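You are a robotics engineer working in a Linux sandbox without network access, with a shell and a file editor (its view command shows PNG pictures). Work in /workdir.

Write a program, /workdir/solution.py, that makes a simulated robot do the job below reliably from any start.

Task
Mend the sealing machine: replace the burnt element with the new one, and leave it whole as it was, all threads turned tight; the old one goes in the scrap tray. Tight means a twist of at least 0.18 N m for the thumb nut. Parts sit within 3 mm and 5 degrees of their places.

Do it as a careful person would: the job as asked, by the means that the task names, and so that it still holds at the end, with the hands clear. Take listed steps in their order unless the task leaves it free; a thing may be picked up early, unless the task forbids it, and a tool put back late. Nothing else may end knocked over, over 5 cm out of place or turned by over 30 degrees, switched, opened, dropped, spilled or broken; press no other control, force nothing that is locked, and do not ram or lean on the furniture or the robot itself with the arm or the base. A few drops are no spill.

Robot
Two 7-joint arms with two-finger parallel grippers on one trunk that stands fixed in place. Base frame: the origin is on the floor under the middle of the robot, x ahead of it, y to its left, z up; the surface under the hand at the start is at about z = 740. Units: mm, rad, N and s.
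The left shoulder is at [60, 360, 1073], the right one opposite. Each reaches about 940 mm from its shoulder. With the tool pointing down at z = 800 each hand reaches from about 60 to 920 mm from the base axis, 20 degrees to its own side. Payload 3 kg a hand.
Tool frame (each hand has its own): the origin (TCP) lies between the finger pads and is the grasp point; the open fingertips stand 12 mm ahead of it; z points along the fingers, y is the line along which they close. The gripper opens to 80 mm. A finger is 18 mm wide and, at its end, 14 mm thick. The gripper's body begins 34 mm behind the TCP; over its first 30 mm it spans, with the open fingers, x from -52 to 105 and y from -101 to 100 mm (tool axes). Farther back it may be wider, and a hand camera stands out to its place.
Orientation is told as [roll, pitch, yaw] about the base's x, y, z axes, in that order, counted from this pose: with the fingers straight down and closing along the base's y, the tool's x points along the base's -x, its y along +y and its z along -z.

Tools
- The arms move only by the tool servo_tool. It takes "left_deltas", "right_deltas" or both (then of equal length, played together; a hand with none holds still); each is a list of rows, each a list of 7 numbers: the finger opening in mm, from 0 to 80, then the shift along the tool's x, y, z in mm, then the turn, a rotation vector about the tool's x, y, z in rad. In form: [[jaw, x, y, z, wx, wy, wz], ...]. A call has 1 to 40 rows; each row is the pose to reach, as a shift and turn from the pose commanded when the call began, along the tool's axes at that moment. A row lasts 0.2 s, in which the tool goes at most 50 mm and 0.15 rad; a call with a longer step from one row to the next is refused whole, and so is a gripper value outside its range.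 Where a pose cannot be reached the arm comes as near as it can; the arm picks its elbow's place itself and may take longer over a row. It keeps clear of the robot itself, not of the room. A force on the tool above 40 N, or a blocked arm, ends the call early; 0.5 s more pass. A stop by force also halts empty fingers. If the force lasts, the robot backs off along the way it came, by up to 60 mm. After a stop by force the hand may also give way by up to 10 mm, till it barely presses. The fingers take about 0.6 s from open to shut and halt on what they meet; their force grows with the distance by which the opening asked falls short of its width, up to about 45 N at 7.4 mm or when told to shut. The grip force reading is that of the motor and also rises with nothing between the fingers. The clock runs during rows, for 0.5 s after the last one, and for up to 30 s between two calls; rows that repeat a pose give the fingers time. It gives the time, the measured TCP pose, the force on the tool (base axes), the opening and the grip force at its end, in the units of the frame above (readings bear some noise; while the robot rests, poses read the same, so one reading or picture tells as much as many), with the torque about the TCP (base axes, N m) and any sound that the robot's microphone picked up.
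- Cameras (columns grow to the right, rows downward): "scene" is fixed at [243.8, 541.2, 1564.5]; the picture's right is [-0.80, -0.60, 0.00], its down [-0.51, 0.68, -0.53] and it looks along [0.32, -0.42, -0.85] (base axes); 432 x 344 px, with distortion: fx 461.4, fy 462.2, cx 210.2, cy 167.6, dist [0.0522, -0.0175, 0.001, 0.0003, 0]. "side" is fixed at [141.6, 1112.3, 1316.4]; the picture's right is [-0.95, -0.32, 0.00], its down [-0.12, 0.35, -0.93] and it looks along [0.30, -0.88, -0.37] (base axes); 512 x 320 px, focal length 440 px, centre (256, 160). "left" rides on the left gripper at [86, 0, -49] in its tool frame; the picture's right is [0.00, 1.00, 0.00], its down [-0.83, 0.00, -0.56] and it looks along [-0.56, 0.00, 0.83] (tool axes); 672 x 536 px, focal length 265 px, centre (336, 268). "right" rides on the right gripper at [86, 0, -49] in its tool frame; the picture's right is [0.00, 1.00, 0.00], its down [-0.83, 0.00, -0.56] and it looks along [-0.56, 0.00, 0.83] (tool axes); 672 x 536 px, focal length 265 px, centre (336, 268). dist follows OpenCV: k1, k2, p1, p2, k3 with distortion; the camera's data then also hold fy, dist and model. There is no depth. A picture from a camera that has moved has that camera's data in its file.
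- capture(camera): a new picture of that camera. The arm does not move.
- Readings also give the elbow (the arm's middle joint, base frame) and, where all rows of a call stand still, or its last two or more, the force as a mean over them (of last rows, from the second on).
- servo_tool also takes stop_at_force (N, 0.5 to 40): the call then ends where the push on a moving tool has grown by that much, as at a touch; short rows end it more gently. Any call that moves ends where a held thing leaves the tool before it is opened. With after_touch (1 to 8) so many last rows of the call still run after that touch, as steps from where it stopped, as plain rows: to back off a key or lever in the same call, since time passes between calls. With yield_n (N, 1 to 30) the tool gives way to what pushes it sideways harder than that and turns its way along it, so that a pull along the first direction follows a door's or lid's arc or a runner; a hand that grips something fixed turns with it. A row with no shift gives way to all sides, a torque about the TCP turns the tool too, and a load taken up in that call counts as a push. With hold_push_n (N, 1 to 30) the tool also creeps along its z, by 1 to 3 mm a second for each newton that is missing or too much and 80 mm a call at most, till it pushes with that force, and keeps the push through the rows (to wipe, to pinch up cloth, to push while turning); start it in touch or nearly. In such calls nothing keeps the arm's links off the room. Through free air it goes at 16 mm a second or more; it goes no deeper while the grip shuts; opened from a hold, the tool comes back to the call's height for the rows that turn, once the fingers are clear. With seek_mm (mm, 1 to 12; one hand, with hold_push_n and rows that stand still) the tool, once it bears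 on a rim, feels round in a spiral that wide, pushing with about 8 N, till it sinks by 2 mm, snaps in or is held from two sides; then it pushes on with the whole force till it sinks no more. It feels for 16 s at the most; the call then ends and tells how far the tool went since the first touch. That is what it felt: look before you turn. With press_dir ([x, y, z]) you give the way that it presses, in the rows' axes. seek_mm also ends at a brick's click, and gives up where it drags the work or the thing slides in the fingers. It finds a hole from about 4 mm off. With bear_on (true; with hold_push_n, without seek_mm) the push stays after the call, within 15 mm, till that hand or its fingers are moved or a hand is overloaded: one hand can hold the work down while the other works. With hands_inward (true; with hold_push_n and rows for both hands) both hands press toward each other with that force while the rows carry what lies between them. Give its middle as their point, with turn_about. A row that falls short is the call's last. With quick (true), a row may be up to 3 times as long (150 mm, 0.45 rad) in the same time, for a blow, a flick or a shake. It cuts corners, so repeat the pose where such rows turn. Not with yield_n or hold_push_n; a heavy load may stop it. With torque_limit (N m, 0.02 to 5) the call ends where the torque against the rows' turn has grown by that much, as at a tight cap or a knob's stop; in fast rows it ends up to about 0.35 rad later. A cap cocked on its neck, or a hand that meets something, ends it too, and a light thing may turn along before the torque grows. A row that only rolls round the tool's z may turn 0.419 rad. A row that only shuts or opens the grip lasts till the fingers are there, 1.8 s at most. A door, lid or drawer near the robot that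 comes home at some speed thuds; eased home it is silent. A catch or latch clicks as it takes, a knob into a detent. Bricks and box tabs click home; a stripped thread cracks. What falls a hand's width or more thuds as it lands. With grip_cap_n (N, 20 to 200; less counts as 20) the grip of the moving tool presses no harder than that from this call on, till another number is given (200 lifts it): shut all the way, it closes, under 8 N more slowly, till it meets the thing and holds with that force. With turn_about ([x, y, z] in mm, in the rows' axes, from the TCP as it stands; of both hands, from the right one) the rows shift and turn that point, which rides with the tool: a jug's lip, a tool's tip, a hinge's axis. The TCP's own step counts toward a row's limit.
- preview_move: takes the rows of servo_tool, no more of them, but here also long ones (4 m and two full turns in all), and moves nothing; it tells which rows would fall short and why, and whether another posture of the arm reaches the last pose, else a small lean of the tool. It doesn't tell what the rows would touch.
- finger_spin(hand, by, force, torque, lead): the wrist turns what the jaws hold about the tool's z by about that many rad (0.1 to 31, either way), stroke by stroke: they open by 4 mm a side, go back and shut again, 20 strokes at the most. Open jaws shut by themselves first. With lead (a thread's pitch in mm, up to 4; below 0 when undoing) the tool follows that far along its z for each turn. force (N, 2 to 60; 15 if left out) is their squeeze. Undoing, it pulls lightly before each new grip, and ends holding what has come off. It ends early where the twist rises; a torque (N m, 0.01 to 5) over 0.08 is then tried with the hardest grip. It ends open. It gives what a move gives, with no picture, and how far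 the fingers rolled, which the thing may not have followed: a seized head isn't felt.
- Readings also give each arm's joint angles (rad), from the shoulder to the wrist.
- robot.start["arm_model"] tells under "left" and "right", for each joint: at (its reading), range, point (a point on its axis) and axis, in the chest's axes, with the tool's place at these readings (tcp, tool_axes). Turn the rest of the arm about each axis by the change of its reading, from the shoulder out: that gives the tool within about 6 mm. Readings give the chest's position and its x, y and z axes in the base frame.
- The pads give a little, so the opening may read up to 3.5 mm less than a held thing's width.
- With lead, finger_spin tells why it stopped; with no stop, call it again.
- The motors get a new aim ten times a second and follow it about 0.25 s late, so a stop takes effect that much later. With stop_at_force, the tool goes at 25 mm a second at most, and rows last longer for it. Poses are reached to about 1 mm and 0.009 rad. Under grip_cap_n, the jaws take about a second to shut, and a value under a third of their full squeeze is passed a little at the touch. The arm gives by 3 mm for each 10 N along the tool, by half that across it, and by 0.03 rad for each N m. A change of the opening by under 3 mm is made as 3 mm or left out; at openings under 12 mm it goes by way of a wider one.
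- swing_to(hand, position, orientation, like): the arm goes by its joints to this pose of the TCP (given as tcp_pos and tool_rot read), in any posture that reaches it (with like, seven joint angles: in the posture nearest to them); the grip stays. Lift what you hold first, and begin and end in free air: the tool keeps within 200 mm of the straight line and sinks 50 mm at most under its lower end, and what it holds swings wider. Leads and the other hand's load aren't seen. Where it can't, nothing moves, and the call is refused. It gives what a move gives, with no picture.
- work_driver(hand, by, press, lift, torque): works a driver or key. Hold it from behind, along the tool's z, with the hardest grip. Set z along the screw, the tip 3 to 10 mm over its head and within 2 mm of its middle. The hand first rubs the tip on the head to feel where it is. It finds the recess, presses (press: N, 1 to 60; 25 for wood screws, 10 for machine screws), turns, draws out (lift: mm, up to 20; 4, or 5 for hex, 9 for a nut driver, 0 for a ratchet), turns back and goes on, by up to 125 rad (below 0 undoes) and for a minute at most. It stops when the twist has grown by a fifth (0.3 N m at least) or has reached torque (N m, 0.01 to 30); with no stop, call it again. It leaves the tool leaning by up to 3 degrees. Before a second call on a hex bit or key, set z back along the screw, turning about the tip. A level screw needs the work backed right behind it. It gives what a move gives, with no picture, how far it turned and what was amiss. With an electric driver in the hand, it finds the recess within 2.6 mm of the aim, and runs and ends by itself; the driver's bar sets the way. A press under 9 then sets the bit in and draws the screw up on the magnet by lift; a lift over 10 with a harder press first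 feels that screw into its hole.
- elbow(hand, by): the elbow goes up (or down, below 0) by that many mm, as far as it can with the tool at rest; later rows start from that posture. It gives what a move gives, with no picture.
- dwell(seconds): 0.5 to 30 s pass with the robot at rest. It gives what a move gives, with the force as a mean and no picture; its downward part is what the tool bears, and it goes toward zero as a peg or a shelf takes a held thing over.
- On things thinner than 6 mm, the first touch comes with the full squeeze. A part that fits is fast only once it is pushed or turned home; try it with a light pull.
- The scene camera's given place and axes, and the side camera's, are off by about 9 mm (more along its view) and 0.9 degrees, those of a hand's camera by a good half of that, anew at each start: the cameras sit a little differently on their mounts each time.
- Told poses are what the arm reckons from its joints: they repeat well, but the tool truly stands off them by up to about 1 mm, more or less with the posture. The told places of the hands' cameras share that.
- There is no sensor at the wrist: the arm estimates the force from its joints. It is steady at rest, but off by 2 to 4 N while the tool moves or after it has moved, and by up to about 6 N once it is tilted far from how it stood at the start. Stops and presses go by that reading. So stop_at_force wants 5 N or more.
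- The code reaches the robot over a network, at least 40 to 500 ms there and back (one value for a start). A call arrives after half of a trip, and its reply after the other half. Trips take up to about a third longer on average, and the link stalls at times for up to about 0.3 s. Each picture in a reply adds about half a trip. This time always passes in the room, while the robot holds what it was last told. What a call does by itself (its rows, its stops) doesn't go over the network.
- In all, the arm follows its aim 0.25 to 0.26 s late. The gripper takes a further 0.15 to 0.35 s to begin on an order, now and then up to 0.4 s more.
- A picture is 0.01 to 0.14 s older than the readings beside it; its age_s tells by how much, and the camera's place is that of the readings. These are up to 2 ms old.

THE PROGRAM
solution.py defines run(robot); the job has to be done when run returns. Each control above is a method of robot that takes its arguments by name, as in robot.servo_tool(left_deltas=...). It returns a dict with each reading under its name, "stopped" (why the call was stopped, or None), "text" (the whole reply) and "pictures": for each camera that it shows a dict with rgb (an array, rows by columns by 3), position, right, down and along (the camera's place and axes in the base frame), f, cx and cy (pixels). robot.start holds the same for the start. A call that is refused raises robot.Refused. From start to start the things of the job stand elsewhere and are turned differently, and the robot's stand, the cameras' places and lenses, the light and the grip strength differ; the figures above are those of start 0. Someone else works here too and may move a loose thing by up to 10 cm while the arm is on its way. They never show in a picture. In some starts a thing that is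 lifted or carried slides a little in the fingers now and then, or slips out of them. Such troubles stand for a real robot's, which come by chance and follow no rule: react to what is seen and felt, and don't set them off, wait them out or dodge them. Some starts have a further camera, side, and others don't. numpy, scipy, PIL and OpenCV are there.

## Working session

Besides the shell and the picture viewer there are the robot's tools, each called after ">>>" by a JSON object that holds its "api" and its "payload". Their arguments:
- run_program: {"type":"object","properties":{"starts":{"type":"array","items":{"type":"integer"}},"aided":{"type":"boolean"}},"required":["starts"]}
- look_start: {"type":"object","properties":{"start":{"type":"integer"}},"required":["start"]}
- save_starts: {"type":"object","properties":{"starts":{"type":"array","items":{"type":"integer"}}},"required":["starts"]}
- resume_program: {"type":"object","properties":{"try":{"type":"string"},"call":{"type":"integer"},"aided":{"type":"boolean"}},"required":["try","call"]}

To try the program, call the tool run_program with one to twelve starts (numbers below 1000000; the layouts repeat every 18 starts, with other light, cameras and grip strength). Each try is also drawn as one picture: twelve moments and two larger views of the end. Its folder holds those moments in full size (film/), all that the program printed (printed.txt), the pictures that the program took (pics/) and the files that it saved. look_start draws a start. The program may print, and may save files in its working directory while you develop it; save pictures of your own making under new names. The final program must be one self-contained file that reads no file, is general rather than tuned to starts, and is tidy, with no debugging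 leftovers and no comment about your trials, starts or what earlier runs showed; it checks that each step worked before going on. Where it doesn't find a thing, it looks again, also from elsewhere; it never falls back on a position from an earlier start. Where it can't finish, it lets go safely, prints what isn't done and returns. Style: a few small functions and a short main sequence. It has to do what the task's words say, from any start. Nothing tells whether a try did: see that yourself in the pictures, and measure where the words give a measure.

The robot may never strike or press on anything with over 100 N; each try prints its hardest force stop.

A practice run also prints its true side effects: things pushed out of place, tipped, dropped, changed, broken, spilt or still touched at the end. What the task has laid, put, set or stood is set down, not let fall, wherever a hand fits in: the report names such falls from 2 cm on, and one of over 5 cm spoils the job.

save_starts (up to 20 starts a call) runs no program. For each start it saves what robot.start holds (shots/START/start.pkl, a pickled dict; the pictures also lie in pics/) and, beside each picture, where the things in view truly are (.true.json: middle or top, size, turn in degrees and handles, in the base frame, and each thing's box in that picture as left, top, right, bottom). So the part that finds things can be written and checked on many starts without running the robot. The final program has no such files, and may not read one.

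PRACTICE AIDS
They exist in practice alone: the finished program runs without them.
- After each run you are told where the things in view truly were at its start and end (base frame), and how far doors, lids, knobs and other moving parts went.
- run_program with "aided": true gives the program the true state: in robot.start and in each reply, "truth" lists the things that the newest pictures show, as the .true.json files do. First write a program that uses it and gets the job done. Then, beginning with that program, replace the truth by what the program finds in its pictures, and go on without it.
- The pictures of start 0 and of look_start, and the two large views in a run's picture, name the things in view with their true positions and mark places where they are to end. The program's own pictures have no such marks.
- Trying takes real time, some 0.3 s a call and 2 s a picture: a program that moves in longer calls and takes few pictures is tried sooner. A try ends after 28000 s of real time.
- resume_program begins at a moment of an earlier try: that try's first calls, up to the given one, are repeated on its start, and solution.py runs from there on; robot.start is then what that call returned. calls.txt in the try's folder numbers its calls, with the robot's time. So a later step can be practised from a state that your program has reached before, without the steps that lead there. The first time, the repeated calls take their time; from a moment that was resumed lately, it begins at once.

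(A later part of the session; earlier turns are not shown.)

```bash
cd /workdir; cat src/1_* src/2_*
```

```text
"""Replace the burnt element of the sealing machine.

Lengths are in mm, angles in rad. A pose is a 4 x 4 matrix with z up. A hand's pose lies at its
TCP, with x pointing away from its camera. A thing's pose lies at the middle of its underside,
with x along its length; the machine's lies at the middle of its bed, with x toward the hinge.
"""
from itertools import product
from operator import itemgetter

import cv2
import numpy as np
from numpy.linalg import inv, norm
from scipy import ndimage
from scipy.optimize import least_squares
from scipy.spatial import ConvexHull
from scipy.spatial.transform import Rotation

TABLE = 740
RANDOM = np.random.default_rng(0)


class Trouble(Exception):
    """A step did not work out."""


# ---------------------------------------------------------------- poses

def pose(x=0, y=0, z=0, yaw=0, pitch=0, roll=0):
    matrix = np.eye(4)
    matrix[:3, :3] = Rotation.from_euler("xyz", [roll, pitch, yaw]).as_matrix()
    matrix[:3, 3] = x, y, z
    return matrix


def coords(matrix):
    """The arguments of pose() that give this matrix."""
    return np.r_[matrix[:3, 3], Rotation.from_matrix(matrix[:3, :3]).as_euler("xyz")[::-1]]


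def apply(matrix, points):
    return np.asarray(points, float) @ matrix[:3, :3].T + matrix[:3, 3]


def raised(matrix, z):
    """The same pose at the height z."""
    return pose(z=z - matrix[2, 3]) @ matrix


def level(matrix, z=None):
    """The same pose without its tilt, and at the height z if that is given."""
    x, y, height, yaw = coords(matrix)[:4]
    return pose(x, y, height if z is None else z, yaw)


def wrap(angle):
    return (angle + np.pi) % (2 * np.pi) - np.pi


HALF_TURN = pose(yaw=np.pi)


# ---------------------------------------------------------------- shapes

class Solid:
    """A convex body: its faces hide things, and its edges can be matched to a picture."""

    def __init__(self, points):
        hull = ConvexHull(points)
        self.corners, self.volume = hull.points[hull.vertices], hull.volume
        self.faces = np.unique(hull.equations.round(4), axis=0)
        face, corner = np.nonzero(hull.neighbors > np.arange(len(hull.neighbors))[:, None])
        normals = hull.equations[np.c_[face, hull.neighbors[face, corner]], :3]
        ends = hull.points[hull.simplices[face[:, None], (corner[:, None] + [1, 2]) % 3]]
        bend = (normals[:, 0] * normals[:, 1]).sum(1)
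        real = bend < 0.9999
        self.ends, self.normals, self.sharp = ends[real], normals[real], bend[real] < 0.5

    def edges(self, eye):
        """End points of the outline and the sharp edges, as seen from eye."""
        facing = (self.normals * (eye - self.ends[:, :1])).sum(2) > 0
        return self.ends[np.where(self.sharp, facing.any(1), facing.sum(1) == 1)]

    def hides(self, points, eye):
        start = points @ self.faces[:, :3].T + self.faces[:, 3] + 0.25
        slope = (eye - points) @ self.faces[:, :3].T + 1e-9
        enter = np.where(slope < 0, -start / slope, 0).max(1, initial=0)
        leave = np.where(slope > 0, -start / slope, 1).min(1, initial=1)
        return enter < leave


def circle(radius, count):
    turn = np.arange(count) * 2 * np.pi / count
    return radius * np.c_[np.cos(turn), np.sin(turn), 0 * turn]


def block(x, y, z, radius=0):
    """A box with rounded edges. x, y and z are ranges; a single number means both ways."""
    spans = [sorted(s) if np.ndim(s) else (-s, s) for s in (x, y, z)]
    corners = np.array(list(product(*[(low + radius, high - radius) for low, high in spans])))
    ball = np.vstack([np.roll(circle(radius, 16), k, axis=1) for k in range(3)])
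    return Solid((corners[:, None] + ball).reshape(-1, 3))


def disc(x, radius, z, place=pose()):
    """A cylinder that is upright in the frame place; a very thin one serves as the rim of a hole."""
    return Solid(apply(place, [point + (x, 0, h) for point in circle(radius, 24) for h in z]))


def bounds(points):
    return np.percentile(points, [0, 100], axis=0)


def resting(corners, quarters):
    """The pose in which a body comes to rest after rolling about x by so many quarter turns."""
    turn = pose(roll=quarters * np.pi / 2)
    faces = ConvexHull(apply(turn, corners - bounds(corners).mean(0))).equations
    x, y = faces[(faces[:, 2] / faces[:, 3]).argmax(), :2]
    turn = pose(pitch=x, roll=-y) @ turn
    low, high = bounds(apply(turn, corners))
    return pose(0, -(low[1] + high[1]) / 2, -low[2]) @ turn


def fingers(width):
    """Generous outlines of a gripper, in its hand's frame."""
    solids = [block((-33, 52), 101, (37, 90))]
    for side in (1, -1):
        for rings in ((-12.5, -1, 15), (8, -1, 17)), ((8, 6, 17), (22, 15, 28), (45, 0, 28)):
            solids.append(Solid([(x, side * (width / 2 + y), z) for x in (-11, 11)
                                 for z, *span in rings for y in span]))
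    return solids


def dots(*patches):
    """Points all over level rectangles, each given by its ranges in x and y and its height."""
    return np.array([point for *spans, z in patches for point in
                     product(*[np.linspace(*span, int(np.ptp(span) / 7) + 2) for span in spans], [z])])


def underside(width):
    """Points all over the underside of a gripper with its fingers, in its hand's frame."""
    steps = product(BOTH, ((0, 14, -12), (14, 17, 2), (17, 28, 14)))
    return np.vstack([GRIPPER, dots(*[((-9, 9), side * (width / 2 + np.array(span)), z)
                                      for side, (*span, z) in steps])])


BOTH = (1, -1)
GRIPPER = dots(((-34, 34), (-101, 101), 35), ((-105, -34), (-25, 25), 35),
               ((-33, 52), (-101, 101), 90), ((-55, 55), (-55, 55), 230))
PRONG = (4.3, 36.3), (4.3, 47.2), (9.2, 52.8), (13.7, 52.8), (13.7, 36.3)
MACHINE = ([block((-145, 184.6), 39.8, (-48.6, 0), 4.9), block(102, 9.1, (0.2, 0.25)),
            block((-115, 35), (-40.2, -40.15), (-43.3, -8.9))]
           + [block((149.3, 176.7), (20 * s, 25.8 * s), (0, 36.3)) for s in BOTH]
           + [Solid([(163 + x * end, y * s, z) for x, z in PRONG for y in (20, 25.8)])
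              for s in BOTH for end in BOTH]
           + [disc(117 * s, 3, (0, 17)) for s in BOTH] + [disc(92 * s, 1.9, (0, 9)) for s in BOTH])
ELEMENT = ([block(84, 6.9, (0, 8.9))] + [disc(92 * s, 7.4, (0, 4.2)) for s in BOTH]
           + [disc(92 * s, 2.5, (4.2, 4.25)) for s in BOTH])
FOLDS = [[(19, 1.5), (19, 0)], [(10.4, 1.5), (8.9, 0)], [(10.4, 12.4), (8.9, 10.9)]]
FOLDS += [[(-y, z) for y, z in fold] for fold in FOLDS[::-1]]
COVER = [Solid([(80 * s, y, z) for y, z in one + other for s in BOTH])
         for one, other in zip(FOLDS, FOLDS[1:])]
FRAME = [solid for s in BOTH for solid in (
    block((102.3 * s, 133 * s), 24, (0, 2.5)), block(102.3, (11.6 * s, 24 * s), (0, 2.5)),
    block(95, (21.7 * s, 24 * s), (2.5, 10.1)), disc(117 * s, 3.85, (2.5, 2.55)))]
NUT = [disc(0, 12.75, (0, 12)), disc(0, 3.3, (12, 12.05))]
PIN = pose(-163, 0, 27)
ARM = ([block(78, 7, (0, 12.4)), disc(0, 3.95, (-30, 30), PIN @ pose(roll=np.pi / 2)),
        block((-178.4, 126), 16.2, (13.4, 35.1), 2.7), block((70.7, 151.7), 20.5, (22.8, 45.4), 6.7)]
       + [block((-173.8, -152.2), (16.2 * s, 18.8 * s), (15, 36)) for s in BOTH])
ARM_BACK = np.linspace([[-170, 0, 35.2]], [[65, 0, 35.2]], 30)
ARM_PAD = np.linspace([[-70, 0, -0.1]], [[70, 0, -0.1]], 30)
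TRAY = [Solid([corner + point for corner in product((-115.8, 115.8), (-40.8, 40.8), (23.45, 23.5))
               for point in circle(9, 16)])]


# Colours are tests on a = log(red / green) and b = log(blue / green), both counted from the
# table's, and on the log of the brightness against the surroundings.
COLOURS = {
    "blue": lambda a, b, light: b - a > 0.25,
    "blue and black": lambda a, b, light: (b - a > 0.25) | (light < -0.6),
    "red": lambda a, b, light: a > 0.6,
    "orange": lambda a, b, light: (b < -0.4) & (a > 0.15) & (a < 0.6),
    "brass": lambda a, b, light: (b < -0.55) & (a < 0.6),
    "white": lambda a, b, light: (light > 0.1) & (np.hypot(a, b) < 0.2),
    "dark": lambda a, b, light: np.hypot(a - 0.14, b + 0.13) < np.where(light < -0.1, 0.2, 0.09),
    "steel": lambda a, b, light: (np.abs(light) > 0.07) & (np.hypot(a, b) < 0.15),
}


UPRIGHT, ON_SIDE, ON_BACK = range(3)


def somersault(length, lean):
    """The hand's way as it lifts one end of a part and takes it over the other, toward -x.

    With lean, the hand itself tips the part past the upright before that touches the table.
    """
    way = [(0, 15.5, 0.55), (0, 60, 0.55), (0, length + 16, 0.55), (0, length + 16, -1.3)]
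    for angle in np.linspace(0, 1.5, 8):
        way.append((-length * (np.sin(angle) + 0.12 * np.sin(2 * angle)), 6 + length * np.cos(angle),
                    max(1.5 * (angle - 1.5), -1.3)))
    return np.array([pose(x, 0, z, 0, pitch * lean) for x, z, pitch in way])


class Thing:
    """Something that stands free or is borne by a carrier: a hand, or the machine."""

    def __init__(self, name, model, colour, height=TABLE, symmetry=2):
        self.name, self.model, self.colour = name, model, COLOURS[colour]
        self.height, self.upright_symmetry = height, symmetry
        self.carrier, self.offset, self.astray = None, None, False
        self.lay(UPRIGHT)

    def lay(self, lying):
        """Give it the shape that it has when it lies this way up."""
        corners = np.vstack([solid.corners for solid in self.model])
        self.lying, self.turned = lying, resting(corners, lying) if lying else np.eye(4)
        self.solids = [Solid(apply(self.turned, solid.corners)) for solid in self.model]
        self.low, self.high = bounds(apply(self.turned, corners))
        self.ends = np.array([self.low, self.high]) * [1, 0, 0]
        self.symmetry = 1 if lying == ON_SIDE else self.upright_symmetry

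    @property
    def pose(self):
        return self.offset if self.carrier is None else self.carrier.pose @ self.offset

    def put(self, place, carrier=None):
        self.carrier = carrier
        self.offset = place if carrier is None else inv(carrier.pose) @ place

    def seen_at(self, place):
        self.put(level(self.nearest(place, self.pose), self.height))

    def turns(self):
        """The turns after which it looks the same."""
        return np.array([pose(yaw=2 * np.pi * k / self.symmetry) for k in range(self.symmetry)])

    def nearest(self, place, model):
        """Of the poses that look like place, the one that is turned most like model, if any."""
        if model is None:
            return place
        return max(place @ self.turns(), key=lambda turned: turned[:, 0] @ model[:, 0])

    def apart(self, one, other):
        """How far its ends lie apart in two poses."""
        if self.symmetry > 2:
            return norm((one - other)[:3, 3])
        return norm(apply(one - other, self.ends), axis=1).max()

    def covers(self, points, margin=0):
        """Which points lie within its outline as seen from above."""
        local = apply(inv(level(self.pose)), points)[..., :2]
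        return ((local > self.low[:2] - margin) & (local < self.high[:2] + margin)).all(-1)

    def relief(self, points):
        """The height of its top over points, or 0 where it does not cover them."""
        local, heights = apply(inv(level(self.pose)), points)[..., :2], np.zeros(points.shape[:-1])
        for solid in self.solids:
            low, high = bounds(solid.corners)
            over = ((local > low[:2]) & (local < high[:2])).all(-1)
            heights = np.maximum(heights, over * (self.pose[2, 3] + high[2]))
        return heights


class Part(Thing):
    """A part of the machine.

    seat is the pose in which it is set on the machine, and entry how far above that it is clear
    of everything; home is where it ends, which for a nut is lower by the length of its thread.
    grip is the hand's pose on it, and leeway how far from its middle it can be gripped at need.
    widths holds, for each way in which it can lie, the opening at which the fingers meet it.
    From the pose stand the hand sees it best.
    """

    def __init__(self, name, model, colour, hand, seat, entry, grip, widths,
                 leeway=60, squeeze=200, thread=0, step=0, **more):
        super().__init__(name, model, colour, **more)
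        self.hand, self.seat, self.entry, self.home = hand, seat, entry, pose(z=-thread) @ seat
        self.grip, self.widths, self.leeway, self.squeeze = grip, widths, leeway, squeeze
        self.stand = grip @ pose(step)

    @property
    def width(self):
        return self.widths[self.lying]

    def put(self, place, carrier=None):
        super().put(place, carrier)
        self.astray &= carrier is None

    def seen_at(self, place):
        self.put(self.nearest(place, self.pose), self.carrier)

    def hold(self):
        """The pose of the hand that bears it, in its frame, but leaning no more than a hand can."""
        *position, pitch, roll = coords(inv(self.offset))
        return pose(*position, np.clip(pitch, -0.2, 0.55), np.clip(roll, -0.54, 0.54))

    def somersaults(self):
        """Two ways of the hand that turn it over. The press arm swings on its pin by itself."""
        if self.model is ARM:
            way = level(PIN, 0) @ HALF_TURN @ somersault(315, lean=False)
            return way, way @ HALF_TURN
        way = pose(self.high[0] - 22) @ somersault(2 * self.high[0] - 22, lean=True)
        return way, HALF_TURN @ way
```

```bash
cd /workdir; cat src/3_* src/4_*
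```

```text
# ---------------------------------------------------------------- pictures

CELL = 3
GRID = np.mgrid[150:990:CELL, -780:870:CELL, 0:1.0][..., 0].transpose(1, 2, 0)


def told_pose(picture):
    matrix = pose(*picture["position"])
    axes = np.c_[picture["right"], picture["down"], picture["along"]]
    matrix[:3, :3] = Rotation.from_matrix(axes).as_matrix()
    return matrix


class View:
    """One picture of a hand's camera."""

    def __init__(self, picture, hand):
        self.rgb, self.hand = picture["rgb"], hand
        self.focal, self.centre = picture["f"], np.array([picture["cx"], picture["cy"]])
        self.told = told_pose(picture)
        self.gripper = hand.pose, fingers(hand.width)
        shade = cv2.GaussianBlur(12 * np.sqrt(self.rgb.astype("f4") + 4), (0, 0), 0.7)
        self.slopes = [cv2.Sobel(shade, -1, *d) / 8 for d in ((1, 0), (0, 1))]

    @property
    def camera(self):
        return self.told @ self.hand.mount

    def project(self, points):
        """Pixels of points in the base frame, their depths, and whether they are in the picture."""
        local = apply(inv(self.camera), points)
        depth = np.maximum(local[..., 2], 1)
        pixels = self.centre + self.focal * local[..., :2] / depth[..., None]
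        inside = (depth > 15) & (np.abs(pixels - self.centre) < self.centre - 3).all(-1)
        return pixels, depth, inside

    def hidden(self, points, bodies):
        """Which points lie behind the gripper or behind bodies, a list of (pose, solids)."""
        hidden = np.zeros(len(points), bool)
        for place, solids in [self.gripper, *bodies]:
            local, eye = apply(inv(place), points), apply(inv(place), self.camera[:3, 3])
            for solid in solids:
                hidden[~hidden] = solid.hides(local[~hidden], eye)
        return hidden

    def colours(self, points, bodies=()):
        """Colours a, b and log brightness at a grid of points, and which of these are seen."""
        pixels, _, seen = self.project(points)
        seen[seen] = ~self.hidden(points[seen], bodies)
        rgb = sample(cv2.blur(self.rgb, (2, 2)), pixels + 0.5)
        red, green, blue = np.log(rgb + 3.0).transpose(2, 0, 1)
        return red - green - self.hand.cast[0], blue - green - self.hand.cast[1], green, seen

    def outline(self, bodies, others):
        """Points every few pixels along the visible edges of bodies, and the edges' directions."""
        eye = self.camera[:3, 3]
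        ends = np.vstack([apply(place, solid.edges(apply(inv(place), eye)))
                          for place, solids in bodies for solid in solids])
        counts = np.ceil(norm(ends[:, 1] - ends[:, 0], axis=1) / 0.7).astype(int)
        steps = np.repeat((ends[:, 1] - ends[:, 0]) / counts[:, None], counts, axis=0)
        number = np.arange(len(steps)) - np.repeat(np.cumsum(counts) - counts, counts)
        points = np.repeat(ends[:, 0], counts, axis=0) + (number[:, None] + 0.5) * steps
        pixels, _, inside = self.project(points)
        run = np.cumsum(norm(self.project(points + steps)[0] - pixels, axis=1) * inside)
        keep = np.diff(run // 4, prepend=0) > 0
        keep[keep] = ~self.hidden(points[keep], [*bodies, *others])
        return points[keep], steps[keep]

    def probe(self, origin, points, steps, reach):
        """Edge strength across the outline, reach pixels both ways in steps of a half, and the
        pixels by which each outline point moves for each coordinate of the pose origin."""
        pixels, depth, _ = self.project(points)
        plane = np.cross(points - self.camera[:3, 3], steps)
        plane /= norm(plane @ self.camera[:3, :2], axis=1, keepdims=True) + 1e-9
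        across = plane @ self.camera[:3, :2]
        shift = plane @ origin[:3, :3] * (self.focal / depth)[:, None]
        motion = np.c_[shift, np.cross(apply(inv(origin), points), shift)[:, ::-1]]
        line = pixels[:, None] + np.arange(-2 * reach, 2 * reach + 1)[:, None] / 2 * across[:, None]
        along = across[:, None, ::-1] * [1, -1]
        gx, gy = [sum(sample(slope, line + k * along) for k in (-1.2, 0, 1.2)) / 3
                  for slope in self.slopes]
        nx, ny = across.T[..., None, None]
        strength = norm(gx * nx + gy * ny, axis=2) - 0.7 * norm(gy * nx - gx * ny, axis=2)
        return ndimage.white_tophat(np.maximum(strength, 0), (1, 15)), motion


def sample(image, pixels):
    return cv2.remap(image, pixels.astype("f4"), None, cv2.INTER_CUBIC)


def best_guess(strength, motion, spread):
    """The change of pose within spread that lays the most of the outline on edges."""
    middle = strength.shape[1] // 2
    blur = np.median(norm(motion * spread, axis=1)) / 6
    merit = ndimage.gaussian_filter1d(strength / (strength + 6), max(blur, 0.8), axis=1)
    scaled = motion * (spread + 1e-6)
    leverage = (scaled @ inv(scaled.T @ scaled + 10 * np.eye(6)) * scaled).sum(1)
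    leverage = np.minimum(leverage, 8 * leverage.mean())
    some = RANDOM.choice(len(motion), 400, p=leverage / leverage.sum())
    guesses = RANDOM.uniform(-1, 1, (2500, 6)) * spread
    index = np.clip(2 * motion[some] @ guesses.T + middle + 0.5, 0, 2 * middle).astype(int)
    return guesses[np.take_along_axis(merit[some], index, 1).sum(0).argmax()]


def nearest_edges(strength):
    """For each outline point, the offset in pixels of the likeliest edge, and trust in it."""
    offsets = (np.arange(strength.shape[1]) - strength.shape[1] // 2)[1:-1] / 2
    left, top, right = strength[:, :-2], strength[:, 1:-1], strength[:, 2:]
    peaks = np.where((top > left) & (top >= right), top, 0)
    best = np.arange(len(top)), (np.sqrt(peaks) * np.exp(-(offsets / 2.5) ** 2)).argmax(1)
    fine = (left - right)[best] / np.minimum((left - 2 * top + right)[best], -1e-6) / 4
    return offsets[best[1]] + np.clip(fine, -0.5, 0.5), np.clip((peaks[best] - 0.7) / 3, 0, 1)


def adjustment(strength, motion, spread, drift, width):
    """The small change of pose that lays the outline on the edges within about width pixels, and
    how well each point then lies on one. drift is the change that was made before."""
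    offsets, trust = nearest_edges(strength)
    change = np.zeros(6)
    for _ in range(6):
        weight = trust / (1 + ((offsets - motion @ change) / width) ** 2) ** 2 / 4
        change = np.linalg.solve(motion.T * weight @ motion + np.diag(spread ** -2),
                                 motion.T @ (weight * offsets) - drift / spread ** 2)
    return change, trust * np.exp(-(offsets - motion @ change) ** 4)


def fit(views, guess, pieces, spread, others=()):
    """Refine the pose of pieces, a list of (offset, solids), that is known to within spread.

    Returns the pose, and the share of the outline that lies on edges.
    """
    spread, place = np.array(spread, float), guess
    for reach, scale in (36, 1), (20, 0.5), (30, np.eye(6)[0]), (10, 0.2), (4, 1.5), (4, 0.8), (4, 0.5):
        bodies = [(place @ offset, solids) for offset, solids in pieces]
        outlines = [(view, *view.outline(bodies, others)) for view in views]
        probes = [view.probe(place, points, steps, reach)
                  for view, points, steps in outlines if len(points) > 11]
        if not probes:
            return guess, 0
        strength, motion = map(np.vstack, zip(*probes))
        if reach > 4:
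            change = best_guess(strength, motion, spread * scale)
        else:
            change, hits = adjustment(strength, motion, spread, coords(inv(guess) @ place), scale)
        place = place @ pose(*change)
    say = motion[:, :2] ** 2 + 0.015 * (motion[:, :2] ** 2).mean()
    in_sight = len(hits) / sum(len(view.outline(bodies, [])[0]) for view in views)
    return place, np.sqrt(np.prod(hits @ say / say.sum(0))) * min(1, 2.5 * in_sight)


def candidates(view, thing, height, count=3):
    """Rough poses at this height, near the thing's last, with patches of its colour and size."""
    middle, half = (thing.low + thing.high)[:2] / 2, (thing.high - thing.low)[:2] / 2
    patches = np.ones(GRID.shape[:2], "f4")
    bottom, top = bounds(max(thing.solids, key=lambda solid: solid.volume).corners[:, 2])
    for z in (bottom, top) if top - bottom > 20 else (top,):
        a, b, light, seen = view.colours(GRID + [0, 0, height + z])
        contrast = ndimage.white_tophat(light, 17) - ndimage.black_tophat(light, 17)
        mask = ndimage.binary_closing(thing.colour(a, b, contrast) & seen, iterations=int(half[1] / 5))
        patches *= ndimage.binary_fill_holes(mask)
    steps = np.arange(-int(norm(half) / CELL) - 5, int(norm(half) / CELL) + 6) * CELL
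    stencil = np.dstack([*np.meshgrid(steps, steps, indexing="ij"), np.zeros((len(steps),) * 2)])
    yaws = np.arange(0, np.pi, 0.05) if thing.symmetry < 3 else [0]
    scores = []
    for yaw in yaws:
        beyond = (np.abs(apply(pose(yaw=-yaw), stencil)[..., :2]) - half).max(-1)
        inner, rim = beyond < 0, (beyond >= 0) & (beyond < 12)
        scores.append(cv2.filter2D(patches, -1, (inner / inner.sum() - rim / rim.sum()).astype("f4")))
    score, turn = np.max(scores, 0), np.argmax(scores, 0)
    if thing.offset is not None:
        score[norm(GRID[..., :2] - thing.pose[:2, 3], axis=2) > 230] = 0
    for _ in range(count):
        cell = np.unravel_index(score.argmax(), score.shape)
        if score[cell] < 0.2:
            return
        for flip in (0, np.pi) if thing.symmetry == 1 else (0,):
            yield pose(*GRID[cell][:2], height, yaws[turn[cell]] - flip) @ pose(*-middle)
        score[norm(GRID - GRID[cell], axis=2) < 30] = 0


# ---------------------------------------------------------------- hands

CARRY, HIGH = 900, 1000
TO_TOOL = np.array([-1, 1, -1, -1, 1, -1])
WRIST = pose(z=230)
STROKE = 1.1


class Hand:
    """One arm with its gripper and camera.

    mount is the camera's true pose against its told one, cast the table's colour in it.
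    """

    def __init__(self, robot, name, side):
        self.robot, self.name, self.side = robot, name, side
        self.home, self.front = pose(386, 340 * side, 1110), np.array([430, 25 + 275 * side, CARRY])
        self.jaw, self.mount, self.cast = 80, np.eye(4), np.zeros(2)
        self.read(robot.start)
        self.bracket = inv(self.pose) @ told_pose(robot.start["pictures"][name])

    def read(self, reply):
        self.pose = pose(*reply[self.name + "_tcp_pos"], *reply[self.name + "_tool_rot"][::-1])
        self.width = reply[self.name + "_width"]
        self.joints = np.array(reply[self.name + "_joint angles"])

    def look(self):
        picture = self.robot.capture(camera=self.name)["pictures"][self.name]
        self.pose = told_pose(picture) @ inv(self.bracket)
        return View(picture, self)

    def posture(self, poses):
        """Distance from the shoulder, the yaw that suits the wrist best, and the turn from that."""
        x, y = poses[..., 0, 3] - 60, poses[..., 1, 3] - 360 * self.side
        easy = np.arctan2(y, x) - self.side * np.pi / 4
        return np.hypot(x, y), easy, wrap(np.arctan2(poses[..., 1, 0], poses[..., 0, 0]) - easy)

    def slack(self, poses):
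        """How far, roughly in mm, poses lie within the arm's range."""
        (reach, _, turn), lean = self.posture(poses @ WRIST), norm(poses[..., 2, :2], axis=-1)
        return np.min([240 - np.abs(reach - 540), 100 * (2.75 - np.abs(turn) - 2 * lean),
                       25 * (2.4 + self.side * turn)], 0)

    def strain(self, poses):
        """How much too far poses lean toward the shoulder, which stretches the wrist out straight."""
        outward = self.posture(poses)[1] + self.side * np.pi / 4
        lean = poses[..., 0, 2] * np.cos(outward) + poses[..., 1, 2] * np.sin(outward)
        return np.maximum(-0.15 - lean, 0)

    def unwound(self, place):
        """The coordinates of a pose, with the yaw as the wrist has to count it."""
        values, (_, easy, turn) = coords(place), self.posture(place)
        values[3] = easy + (turn if place is self.pose else np.clip(turn, -2.8, 2.8))
        return values

    def play(self, steps, jaws=None, **options):
        """Go through poses that are counted from the present one. Tells why it stopped, if so."""
        jaws = jaws or [self.jaw] * len(steps)
        shifts = [np.r_[s[:3, 3], Rotation.from_matrix(s[:3, :3]).as_rotvec()] for s in steps]
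        options[self.name + "_deltas"] = np.c_[jaws, shifts * TO_TOOL].tolist()
        reply = self.robot.servo_tool(**options)
        self.jaw = jaws[-1]
        self.read(reply)
        if "left the tool" in str(reply["stopped"]):
            self.read(self.robot.dwell(seconds=1))
            raise Trouble(f"a part slipped out of the {self.name} hand")
        return reply["stopped"]

    def path(self, goal, pace):
        """Poses on the straight way to goal, pace mm apart."""
        start, end = self.unwound(self.pose), self.unwound(goal)
        count = int(max(min(37, norm((end - start)[:3]) / pace), norm((end - start)[3:]) / 0.135)) + 1
        return np.array([pose(*values) for values in np.linspace(start, end, count + 1)[1:]])

    def move(self, goal, pace=45, **stops):
        """Go straight to goal, by pace mm a row. Only a move with stops may end short of it."""
        path = self.path(goal, pace)
        for way in np.array_split(path, len(path) // 39 + 1):
            stopped = self.play(inv(self.pose) @ [*way, way[-1], way[-1]], **stops)
            if not stops and (stopped or norm((self.pose - way[-1])[:3, 3]) > 15):
                raise Trouble(f"the {self.name} hand did not get through")
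        if not stops and goal[2, 3] > CARRY - 5 and abs(self.joints[2]) > 0.22:
            self.swing(self.pose)
        return stopped

    def swing(self, goal):
        """Go to goal by the joints and with the elbow upright, if the arm can.

        On straight ways the elbow drifts out sideways, most of all close to the trunk.
        """
        (_, easy, turn), values = self.posture(goal), coords(goal).tolist()
        like = self.joints * [0, 1, 0, 1, 0, 1, 0]
        like[[0, 6]] = np.array([-easy, turn]) * self.side - np.pi / 4
        try:
            self.read(self.robot.swing_to(hand=self.name, position=values[:3],
                                          orientation=values[:2:-1], like=like.tolist()))
        except self.robot.Refused:
            return False
        return True

    def rise(self, by, pace=15, **stops):
        return self.move(pose(z=by) @ self.pose, pace, **stops)

    def travel(self, goal):
        """Go to a goal in free air. Low ways that are long or turn much lead by the front."""
        if self.pose[2, 3] < CARRY - 15:
            self.rise(CARRY - self.pose[2, 3])
        start, end = self.unwound(self.pose), self.unwound(goal)
        far = norm((end - start)[:2]) > 160 or abs(end[3] - start[3]) > 0.7
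        yaws = self.posture(pose(*self.front))[1] + np.array([-2.7, 2.7])
        detour = [pose(*self.front, np.clip(yaw, *yaws), *tilt)
                  for _, _, z, yaw, *tilt in (start, end) if far and z < HIGH]
        for place in *detour, goal:
            if max(self.pose[2, 3], place[2, 3]) < HIGH or not self.swing(place):
                self.move(place)

    def settle(self, goal, span):
        """Correct place and yaw, till points span mm ahead and behind lie as close as they can."""
        for tolerance in np.arange(0.35, 1.3, 0.08):
            x, y, _, yaw = coords(inv(level(self.pose)) @ level(goal))[:4]
            if np.hypot(x, abs(y) + abs(yaw) * span) < tolerance:
                return
            self.move(level(self.pose) @ pose(x, y, 0, yaw) @ inv(level(self.pose)) @ self.pose)

    def feel_in(self):
        """Press down lightly and feel round, till what is held sinks into its place."""
        self.play([np.eye(4)] * 2, hold_push_n=8, seek_mm=3)

    def wiggle_down(self, depth):
        """Go down slowly while turning a little to and fro."""
        shares = np.r_[np.linspace(0, 1, 37), 1, 1]
        poses = [pose(z=-depth * share) @ self.pose @ pose(yaw=0.018 * np.sin(6 * np.pi * share))
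                 for share in shares]
        self.play(inv(self.pose) @ poses, stop_at_force=12)

    def grip(self, opening, squeeze=200):
        self.play([np.eye(4)] * 2, [opening] * 2, grip_cap_n=squeeze)

    def twirl(self, middle, turns, width):
        """Turn a nut anticlockwise, in short strokes to both sides of the pose middle."""
        strokes, sweep = round(abs(turns) * 2 * np.pi / STROKE), np.sign(turns) * STROKE
        stroke = [pose(yaw=-sweep * k / 3) for k in (0, 1, 2, 3, 3, 2, 1, 0)]
        self.grip(width + 8)
        self.move(middle @ pose(yaw=sweep / 2))
        self.settle(middle @ pose(yaw=sweep / 2), 0)
        for done in range(0, strokes, 5):
            count = min(5, strokes - done)
            if self.play(stroke * count, ([width + 8] * 4 + [0] * 4) * count, grip_cap_n=200):
                raise Trouble("the fingers were stopped at the nut")
            if abs(self.width - width) > 4:
                raise Trouble("the nut is not between the fingers")

    def wrench(self, torque):
        """Give a nut a last short turn and let go. Tells whether the twist rose to torque."""
        reply = self.robot.finger_spin(hand=self.name, by=0.7, force=45, torque=torque, lead=1)
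        self.read(reply)
        self.jaw = self.width
        return "twist" in str(reply["stopped"])
```

```bash
cd /workdir; cat src/5_*; sed -n 1,230p src/6_*
```

```text
# ---------------------------------------------------------------- the table

LOW = TABLE + 60


def table_colour(view):
    a, b, _, seen = view.colours(GRID + [0, 0, TABLE])
    middle = seen & (np.abs(GRID[..., :2] - [600, 0]) < [150, 550]).all(-1)
    return view.hand.cast + [np.median(a[middle]), np.median(b[middle])]


def clearance(blocked, poses, low, high):
    """For each pose, how far a rectangle in its frame keeps from the blocked cells of the GRID."""
    distance = ndimage.distance_transform_edt(~blocked) - ndimage.distance_transform_edt(blocked)
    sides = [np.linspace(low[k], high[k], int((high[k] - low[k]) / 12) + 2) for k in (0, 1)]
    points = poses[:, :2] @ np.array(list(product(*sides, [0], [1]))).T
    cells = (points.transpose(1, 0, 2) - GRID[0, 0, :2, None, None]) / CELL
    return CELL * ndimage.map_coordinates(distance, cells, order=0).min(1)


class Chart:
    """Where a view shows the table bare, and where it shows something unknown standing.

    What is unknown counts as LOW if the table shows all round it, and else as a wall.
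    """

    def __init__(self, view, things):
        a, b, light, seen = view.colours(GRID + [0, 0, TABLE])
        tint = np.hypot(cv2.blur(a, (3, 3)), cv2.blur(b, (3, 3)))
        plain = seen & (tint < 0.08) & (ndimage.gaussian_gradient_magnitude(light, 1) < 0.04)
        areas, _ = ndimage.label(ndimage.binary_opening(plain, iterations=2))
        self.bare = areas == np.bincount(areas[areas > 0]).argmax()
        self.things, self.tried = things, []
        boxes = [(t.pose, [block(*np.c_[t.low - 25, t.high + 25])]) for t in things]
        known = seen & view.hidden((GRID + [0, 0, TABLE]).reshape(-1, 3), boxes).reshape(seen.shape)
        ahead = self.bare & (np.abs(GRID[..., 1] - view.hand.front[1]) < 100)
        self.edge = np.percentile(GRID[ahead if ahead.any() else self.bare][:, 0], 0.5)
        unknown = ~self.bare & ~known & (GRID[..., 0] > self.edge + 20)
        self.unknown = ndimage.binary_opening(unknown, iterations=3)
        self.walls = self.unknown & ~ndimage.binary_fill_holes(self.bare | known)

    def room(self, hand, poses):
        """How much room the gripper, its camera and the wrist have in each of these poses."""
        lowest = apply(poses[0], GRIPPER)[:, 2].min() - 6
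        tall = self.walls | self.unknown & (lowest < LOW)
        for thing in self.things:
            standing = thing.carrier is not hand and not thing.astray
            if standing and thing.pose[2, 3] + thing.high[2] > lowest:
                tall |= thing.covers(GRID)
        return np.min([clearance(tall, poses @ pose(z=50), (-33, -101), (52, 101)),
                       clearance(tall, poses @ pose(z=50), (-105, -25), (-33, 25)),
                       clearance(self.walls, poses @ WRIST, (-33, -55), (52, 55)),
                       hand.slack(poses)], 0)

    def headroom(self, poses, opening):
        """How far the gripper stays above all else in each of these poses."""
        tops = [thing.relief(GRID) for thing in self.things if not thing.astray]
        walls = np.where(ndimage.binary_dilation(self.walls, iterations=4), 2 * LOW, TABLE)
        relief = ndimage.grey_dilation(np.max([*tops, walls, LOW * self.unknown], 0), 2)
        points = poses[:, :3, :3] @ underside(opening).T + poses[:, :3, 3:]
        cells = (points[:, :2].transpose(1, 0, 2) - GRID[0, 0, :2, None, None]) / CELL
        return (points[:, 2] - ndimage.map_coordinates(relief, cells, order=0, cval=TABLE)).min(1)

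    def lets_through(self, part, poses):
        """Whether the hand can carry part through these poses, high above the known things."""
        return min(self.room(part.hand, poses).min(),
                   clearance(self.unknown, poses @ part.offset, part.low, part.high).min()) > 20

    def free_grip(self, part):
        """A pose and an opening with which the hand gets at part, however that lies."""
        hand, middle, choices = part.hand, pose(z=part.grip[2, 3]), []
        turns = part.turns() if part.symmetry > 1 else [np.eye(4), HALF_TURN]
        for turn, x in product(turns, np.unique(np.linspace(-1, 1, 5) * part.leeway)):
            spot = part.pose @ turn @ pose(x) @ middle
            *place, pitch, roll = coords(spot)
            tilts = np.sign(roll) * np.unique(np.minimum(abs(roll), [0, 0.12, 0.25, 0.4, 0.5, 0.6]))
            for lean, tilt, lift in product((0, 0.3, -0.3, 0.55, -0.55), tilts, (0, 2, 4, 7)):
                cost = abs(x) / 20 + 8 * abs(lean) + 30 * abs(roll - tilt) + abs(lift - 8 * abs(roll))
                if lift < part.high[2] - part.grip[2, 3] + 9:
                    choices.append((cost, pose(*place, pitch + lean, tilt) @ pose(z=lift)))
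        costs, poses = map(np.array, zip(*choices))
        costs += np.abs(hand.posture(poses)[2]) + 20 * hand.strain(poses)
        costs += 1000 * (hand.slack(poses) < -40)
        openings = part.width + np.array([20, 12, 6])
        costs = np.array([costs - opening / 3 + 1000 * (self.headroom(poses, opening) < 0.5)
                          - self.headroom(poses, opening + 10).clip(-2, 0) for opening in openings])
        if costs.min() > 500:
            raise Trouble(f"the fingers cannot get at the {part.name}")
        width, best = np.unravel_index(costs.argmin(), costs.shape)
        return poses[best], openings[width]

    def free_drag(self, part):
        """A pose in which the shut fingers press on part, and a shift that draws it into the open."""
        hand, shifts = part.hand, np.array([pose(*shift) for shift in circle(55, 16)])
        gain = self.room(hand, shifts @ level(part.pose, TABLE + 14))
        costs, poses = [], []
        for x, yaw, lean in product((0, 0.3, -0.3), np.arange(16) * np.pi / 8, (0, 0.3, 0.55, -0.3)):
            top = apply(part.pose, part.high * [x, 0, 1])
            poses.append(pose(*top, yaw, lean) @ pose(z=12))
            costs.append(10 * abs(x) + 8 * abs(lean))
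        poses = np.array(poses)
        costs += 20 * hand.strain(poses) - self.room(hand, poses).clip(None, 25)
        costs += 1000 * ((self.headroom(poses, 0) < 3) | (hand.slack(poses) < -40))
        if costs.min() > 900:
            raise Trouble(f"the fingers cannot get at the {part.name}")
        return poses[costs.argmin()], shifts[gain.argmax()]

    def room_to_turn(self, part, places):
        """How much room the hand has for either somersault of part, from each of these places."""
        hand = part.hand
        return np.array([np.min([self.room(hand, places @ step) - 25 * hand.strain(places @ step)
                                 for step in way[[0, 3, 6, -1]]], 0) for way in part.somersaults()])

    def free_place(self, part):
        """A pose on the bare table at which part can be laid down and picked up again."""
        hand, taken = part.hand, ~self.bare
        for thing in self.things:
            taken |= thing.covers(GRID) & (thing is not part)
        draws = RANDOM.uniform([250, 120, TABLE, -np.pi], [820, 760, TABLE, np.pi], (15000, 4))
        places = np.array([pose(*draw) for draw in draws * [1, hand.side, 1, 1]])
        grips, holds = places @ part.grip, places @ part.hold()
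        on_the_way = grips.copy()
        on_the_way[:, :3, 3] = 0.7 * grips[:, :3, 3] + 0.3 * hand.front + [0, 0, CARRY]
        rooms = [self.room(hand, poses) for poses in (grips, holds, on_the_way, places @ part.stand)]
        outline = part.low, part.high + [0, 60 * (part.lying == ON_SIDE), 0]
        room = np.min([*rooms, clearance(taken, places, *outline) - 10], 0)
        way = norm(places[:, :2, 3] - hand.front[:2], axis=1)
        turn = np.abs(hand.posture(places)[2]) + norm((places - part.pose)[:, :2, 0], axis=1)
        again = sum(norm((places - place)[:, :2, 3], axis=1) < 50 for place in self.tried)
        cost = 0.04 * way + 2 * turn + 200 * hand.strain(holds) + 10 * again
        cost -= 0.15 * rooms[0].clip(None, 100)
        cost -= 0.4 * clearance(GRID[..., 0] < self.edge, places, *outline).clip(None, 60)
        if part.lying == ON_BACK:
            cost -= 3 * self.room_to_turn(part, places).max(0).clip(None, 15)
        if room.max() < -8:
            raise Trouble(f"there is no room for the {part.name}")
        self.tried.append(places[np.argmax(np.clip(room, None, 28) + 4 * np.clip(room, None, 0) - cost)])
        return self.tried[-1]


# ---------------------------------------------------------------- the job

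BED = 798
THREAD = 6
TIGHT = 0.25
FAINT, SEEN, SURE = 0.3, 0.42, 0.6
ROUGHLY = [20, 20, 10, 0.08, 0.015, 0.015]
LYING = [20, 12, 2, 0.08, 0.015, 0.015]
FALLEN = [12, 10, 10, 0.08, 0.13, 0.3]
CLOSELY = [3, 3, 0.5, 0.02, 0.003, 0.003]
ACROSS = [0.1, 3, 0.5, 0.02, 0.003, 0.003]
FINELY = [0.8, 1.5, 0.5, 0.01, 0.003, 0.003]
PERCHED = [4, 4, 6, 0.03, 0.06, 0.02]
HELD = [1.5, 0.6, 1, 0.006, 0.012, 0.006]
SLID = [8, 1, 5, 0.01, 0.1, 0.01]
ASKEW = [6, 3, 5, 0.02, 0.2, 0.3]
LEANS = [(0, 0), (0.22, 0), (-0.22, 0), (0, 0.4), (0, -0.4), (0, 0.8), (0, -0.8)]


def persist(action, *arguments, tries=14):
    """Call action, and again when it meets with trouble."""
    for left in reversed(range(tries)):
        try:
            return action(*arguments)
        except Trouble as trouble:
            if not left:
                raise
            print(f"Trying again: {trouble}.")


class Scene:
    """The two hands, and all that is known of the things before them."""

    def __init__(self, robot):
        self.hands = left, right = Hand(robot, "left", 1), Hand(robot, "right", -1)
        self.machine = Thing("machine", MACHINE, "blue", BED, symmetry=1)
        self.tray = Thing("scrap tray", TRAY, "red")
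        self.rest = Thing("spares rest", [block(110, 25, (0, 16))], "orange")
        self.arm = Part("press arm", ARM, "blue and black", right, pose(z=13, yaw=np.pi), 30,
                        pose(-5, 0, 25), {UPRIGHT: 32, ON_BACK: 32}, leeway=15, step=-80, symmetry=1)
        self.nuts = [Part("thumb nut", NUT, "brass", hand, pose(x, 0, 5 + THREAD, yaw), 10,
                          pose(z=14.5), {UPRIGHT: 24.6, ON_SIDE: 11.5},
                          leeway=0, thread=THREAD, step=40, symmetry=8)
                     for hand, x, yaw in ((right, 117, np.pi), (left, -117, 0))]
        self.frame = Part("clamp frame", FRAME, "steel", left, pose(z=2), 19,
                          pose(-28, 0, 14), {UPRIGHT: 47.6, ON_BACK: 47.6})
        self.cover = Part("tape cover", COVER, "orange", left, pose(), 12,
                          pose(z=16), {UPRIGHT: 20.7, ON_BACK: 38}, squeeze=20)
        self.old = Part("burnt element", ELEMENT, "dark", right, HALF_TURN, 14,
                        pose(z=14.5), {UPRIGHT: 13.3, ON_SIDE: 8.5}, squeeze=20)
        self.new = Part("new element", ELEMENT, "white", left, pose(), 14, pose(-12, 0, 14.5),
                        {UPRIGHT: 13.3, ON_SIDE: 8.5, ON_BACK: 13.3}, squeeze=20, height=TABLE + 16)
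        self.parts = [self.arm, *self.nuts, self.frame, self.cover, self.old, self.new]
        for part in self.parts[:-1]:
            part.carrier, part.offset = self.machine, part.home
        self.chart = None

    def known(self):
        return [t for t in (self.machine, self.tray, self.rest, *self.parts) if t.offset is not None]

    def borne_by(self, carrier):
        return [part for part in self.parts if part.carrier is carrier]

    def pieces(self, thing):
        """Offsets and solids of thing and of the parts that it bears."""
        return [(np.eye(4), thing.solids), *((p.offset, p.solids) for p in self.borne_by(thing))]

    def bodies(self, but):
        """Poses and solids of all that is known, but for one thing and what it bears."""
        return [(t.pose, t.solids) for t in self.known() if but not in (t, t.carrier)]

    def match(self, views, thing, guess, spread):
        """Fit thing to views. The machine is fitted with its parts first, and then by itself."""
        pieces, others, least = self.pieces(thing), self.bodies(but=thing), 0
        if thing is self.machine:
            guess, least = fit(views, guess, pieces, spread, others)
            others, spread = others + [(guess @ offset, solids) for offset, solids in pieces[1:]], FINELY
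        place, quality = fit(views, guess, pieces[:1], spread, others)
        return place, 0 if self.mistaken(views, thing, place) else max(quality, least)

    def mistaken(self, views, thing, place):
        """Whether it is the thing's twin that lies at place, or the press arm the other way up.

        The press arm has much the same outline both ways, but only its pad is red.
        """
        pad_up = thing.lying == ON_BACK
        top = apply(place @ thing.turned, ARM_PAD if pad_up else ARM_BACK)
        for view in views if thing is self.arm else ():
            *colours, seen = view.colours(top, [(place, thing.solids)])
            if np.mean(seen & (COLOURS["red"](*colours) != pad_up)) > 0.2:
                return True
        return any(other.model is thing.model and norm((place - other.pose)[:3, 3]) < 10
                   for other in self.known() if other is not thing)

    def likely(self, thing, place):
        """Whether a free-standing thing can have got to place."""
        if thing.offset is None:
            return True
        if thing is self.machine:
            return place[:, 0] @ thing.pose[:, 0] > 0
        return not any(other.covers(place[:3, 3]) for other in {self.machine, self.tray} - {thing})

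    def sunk(self, part, place):
        """Whether a part would lie deeper at place than it can."""
        if part.carrier is self.machine:
            return place[2, 3] < BED + part.home[2, 3] - 2
        return place[2, 3] < (BED if self.machine.covers(place[:3, 3]) else TABLE) - 4

    def spot(self, view, thing):
        """Look for a free-standing thing where it was, and then all over the picture."""
        matches = [] if thing.offset is None else [self.match([view], thing, thing.pose, CLOSELY)]
        if not matches or matches[0][1] < SURE:
            heights = {thing.height, TABLE} if thing is self.new else {thing.height}
            guesses = [guess for height in heights for guess in candidates(view, thing, height)]
            for guess in guesses + [place for place, _ in matches]:
                matches.append(fit([view], guess, self.pieces(thing), ROUGHLY) if thing is self.machine
                               else self.match([view], thing, guess, LYING))
        for place, quality in sorted(matches, key=itemgetter(1), reverse=True):
            if quality > SEEN and self.likely(thing, place):
                thing.seen_at(place)
                return True
        return False

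    def trials(self, views, part, guesses, spread, pitch=0, roll=0):
        """Quality, pose and way of lying for each match of part near guesses, with this lean."""
        for lying in part.widths:
            part.lay(lying)
            middle = pose(z=part.high[2] / 2)
            lean = middle @ pose(pitch=pitch, roll=roll) @ inv(middle)
            for guess, turn in product(guesses, [np.eye(4), HALF_TURN][:1 + (lying == ON_SIDE)]):
                place, quality = self.match(views, part, guess @ turn @ lean, spread)
                doubt = 0.1 * (spread is FALLEN) + 0.02 * (lying != UPRIGHT) + self.sunk(part, place)
                yield quality - doubt, place, lying

    def spot_fallen(self, views, part):
        """Look for a part that may have rolled over, or lie on other things, or lean on them."""
        guesses = [part.pose]
        for height, view in product((TABLE, TABLE + 22, TABLE + 44, BED + 9), views):
            guesses += [guess for guess in candidates(view, part, height, 2)
                        if min(part.apart(guess, other) for other in guesses) > 6]
        flat = [level(guess, TABLE) for guess in guesses if guess[2, 3] < TABLE + 10]
        best = max(self.trials(views, part, flat, LYING), key=itemgetter(0), default=[0])
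        for lean in LEANS:
            if best[0] < SURE:
                best = max(best, *self.trials(views, part, guesses, FALLEN, *lean), key=itemgetter(0))
        part.lay(best[2])
        place, quality = self.match(views, part, best[1], CLOSELY)
        if quality > SEEN:
            part.put(place)
        else:
            part.lay(UPRIGHT)
        return quality > SEEN

    def refine(self, view, thing, spread, wider=None, guesses=()):
        """Measure a thing's pose. If in doubt, try other guesses too, with a wider spread."""
        place, quality = self.match([view], thing, thing.pose, spread)
        for guess in guesses if quality < SURE else ():
            rival, merit = self.match([view], thing, guess, wider)
            if merit - 0.1 > quality and not self.sunk(thing, rival):
                place, quality = rival, merit - 0.1
        seen = quality > (FAINT if thing is self.machine else SEEN)
        if seen:
            thing.seen_at(place)
        return seen

    def measure(self, view, thing, spread=CLOSELY):
        if not self.refine(view, thing, spread, PERCHED, [thing.pose] * (thing is not self.machine)):
            raise Trouble(f"the {thing.name} is not where it was")

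    def inspect(self, part, spread):
        """Measure how part lies in the fingers: it may have slid or swung in them."""
        view = part.hand.look()
        swings = [part.hand.pose @ pose(pitch=0.15 * k) @ part.offset for k in range(-3, 4)]
        self.refine(view, part, HELD, spread, swings)

    def search(self, hand, thing):
        """Look for thing from high up, from one place after another."""
        lookouts = [hand.home, pose(386, 120 * hand.side, 1110), pose(560, 300 * hand.side, 1080),
                    pose(520, 120 * hand.side, 1080, -0.6 * hand.side)]
        for lookout in lookouts[1:] + lookouts[:1] if thing is self.machine else lookouts:
            hand.travel(lookout)
            view = hand.look()
            if self.spot(view, thing):
                return view
        raise Trouble(f"the {thing.name} is not to be seen")

    def locate(self, hand, thing, stand):
        """Find thing from close by. stand is where the hand looks from, in the thing's frame."""
        for _ in range(4):
            expected = thing.pose
            hand.travel(level(expected @ stand, CARRY))
            view = hand.look()
            if not self.spot(view, thing):
                self.search(hand, thing)
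            elif thing.apart(expected, thing.pose) < 25:
                self.measure(view, thing)
                return view
        raise Trouble(f"the {thing.name} is not seen clearly")

    def find(self, part):
        """Measure a loose part from close by. Unless it lies as it was left, it counts as astray."""
        part.astray, expected = True, part.pose
        part.hand.travel(level(expected @ part.stand, CARRY))
        view = part.hand.look()
        if not self.spot(view, part) or part.apart(expected, part.pose) > 25:
            raise Trouble(f"the {part.name} is not where it was")
        self.measure(view, part)
        part.astray = False

    def find_seat(self, part):
        return self.locate(part.hand, self.machine, part.seat @ part.stand)

    def calibrate(self, hand):
        """Find how the camera truly sits, from views of the machine from opposite sides."""
        machine, marks = self.machine, [[117, 0, 0], [-117, 0, 0], [0, 60, 0], [0, -60, 0]]
        views = [self.search(hand, machine)]
        for x, yaw in (-120 * hand.side, np.pi / 2), (0, np.pi / 2), (0, -np.pi / 2):
            hand.move(machine.pose @ pose(x, 0, 127, yaw))
            views.append(hand.look())
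            if not self.spot(views[-1], machine):
                raise Trouble("the machine is not where it was")

        def mismatch(values):
            mount, place = pose(*values[:6]), machine.pose @ pose(*values[6:8], 0, values[8])
            gaps = [weight * apply(view.told @ mount @ sight - place, marks).ravel()
                    for view, sight, weight in zip(views, sights, (0.3, 1, 1, 1))]
            return np.r_[np.concatenate(gaps), values[:6] / [20, 20, 20, 0.03, 0.03, 0.03]]
```

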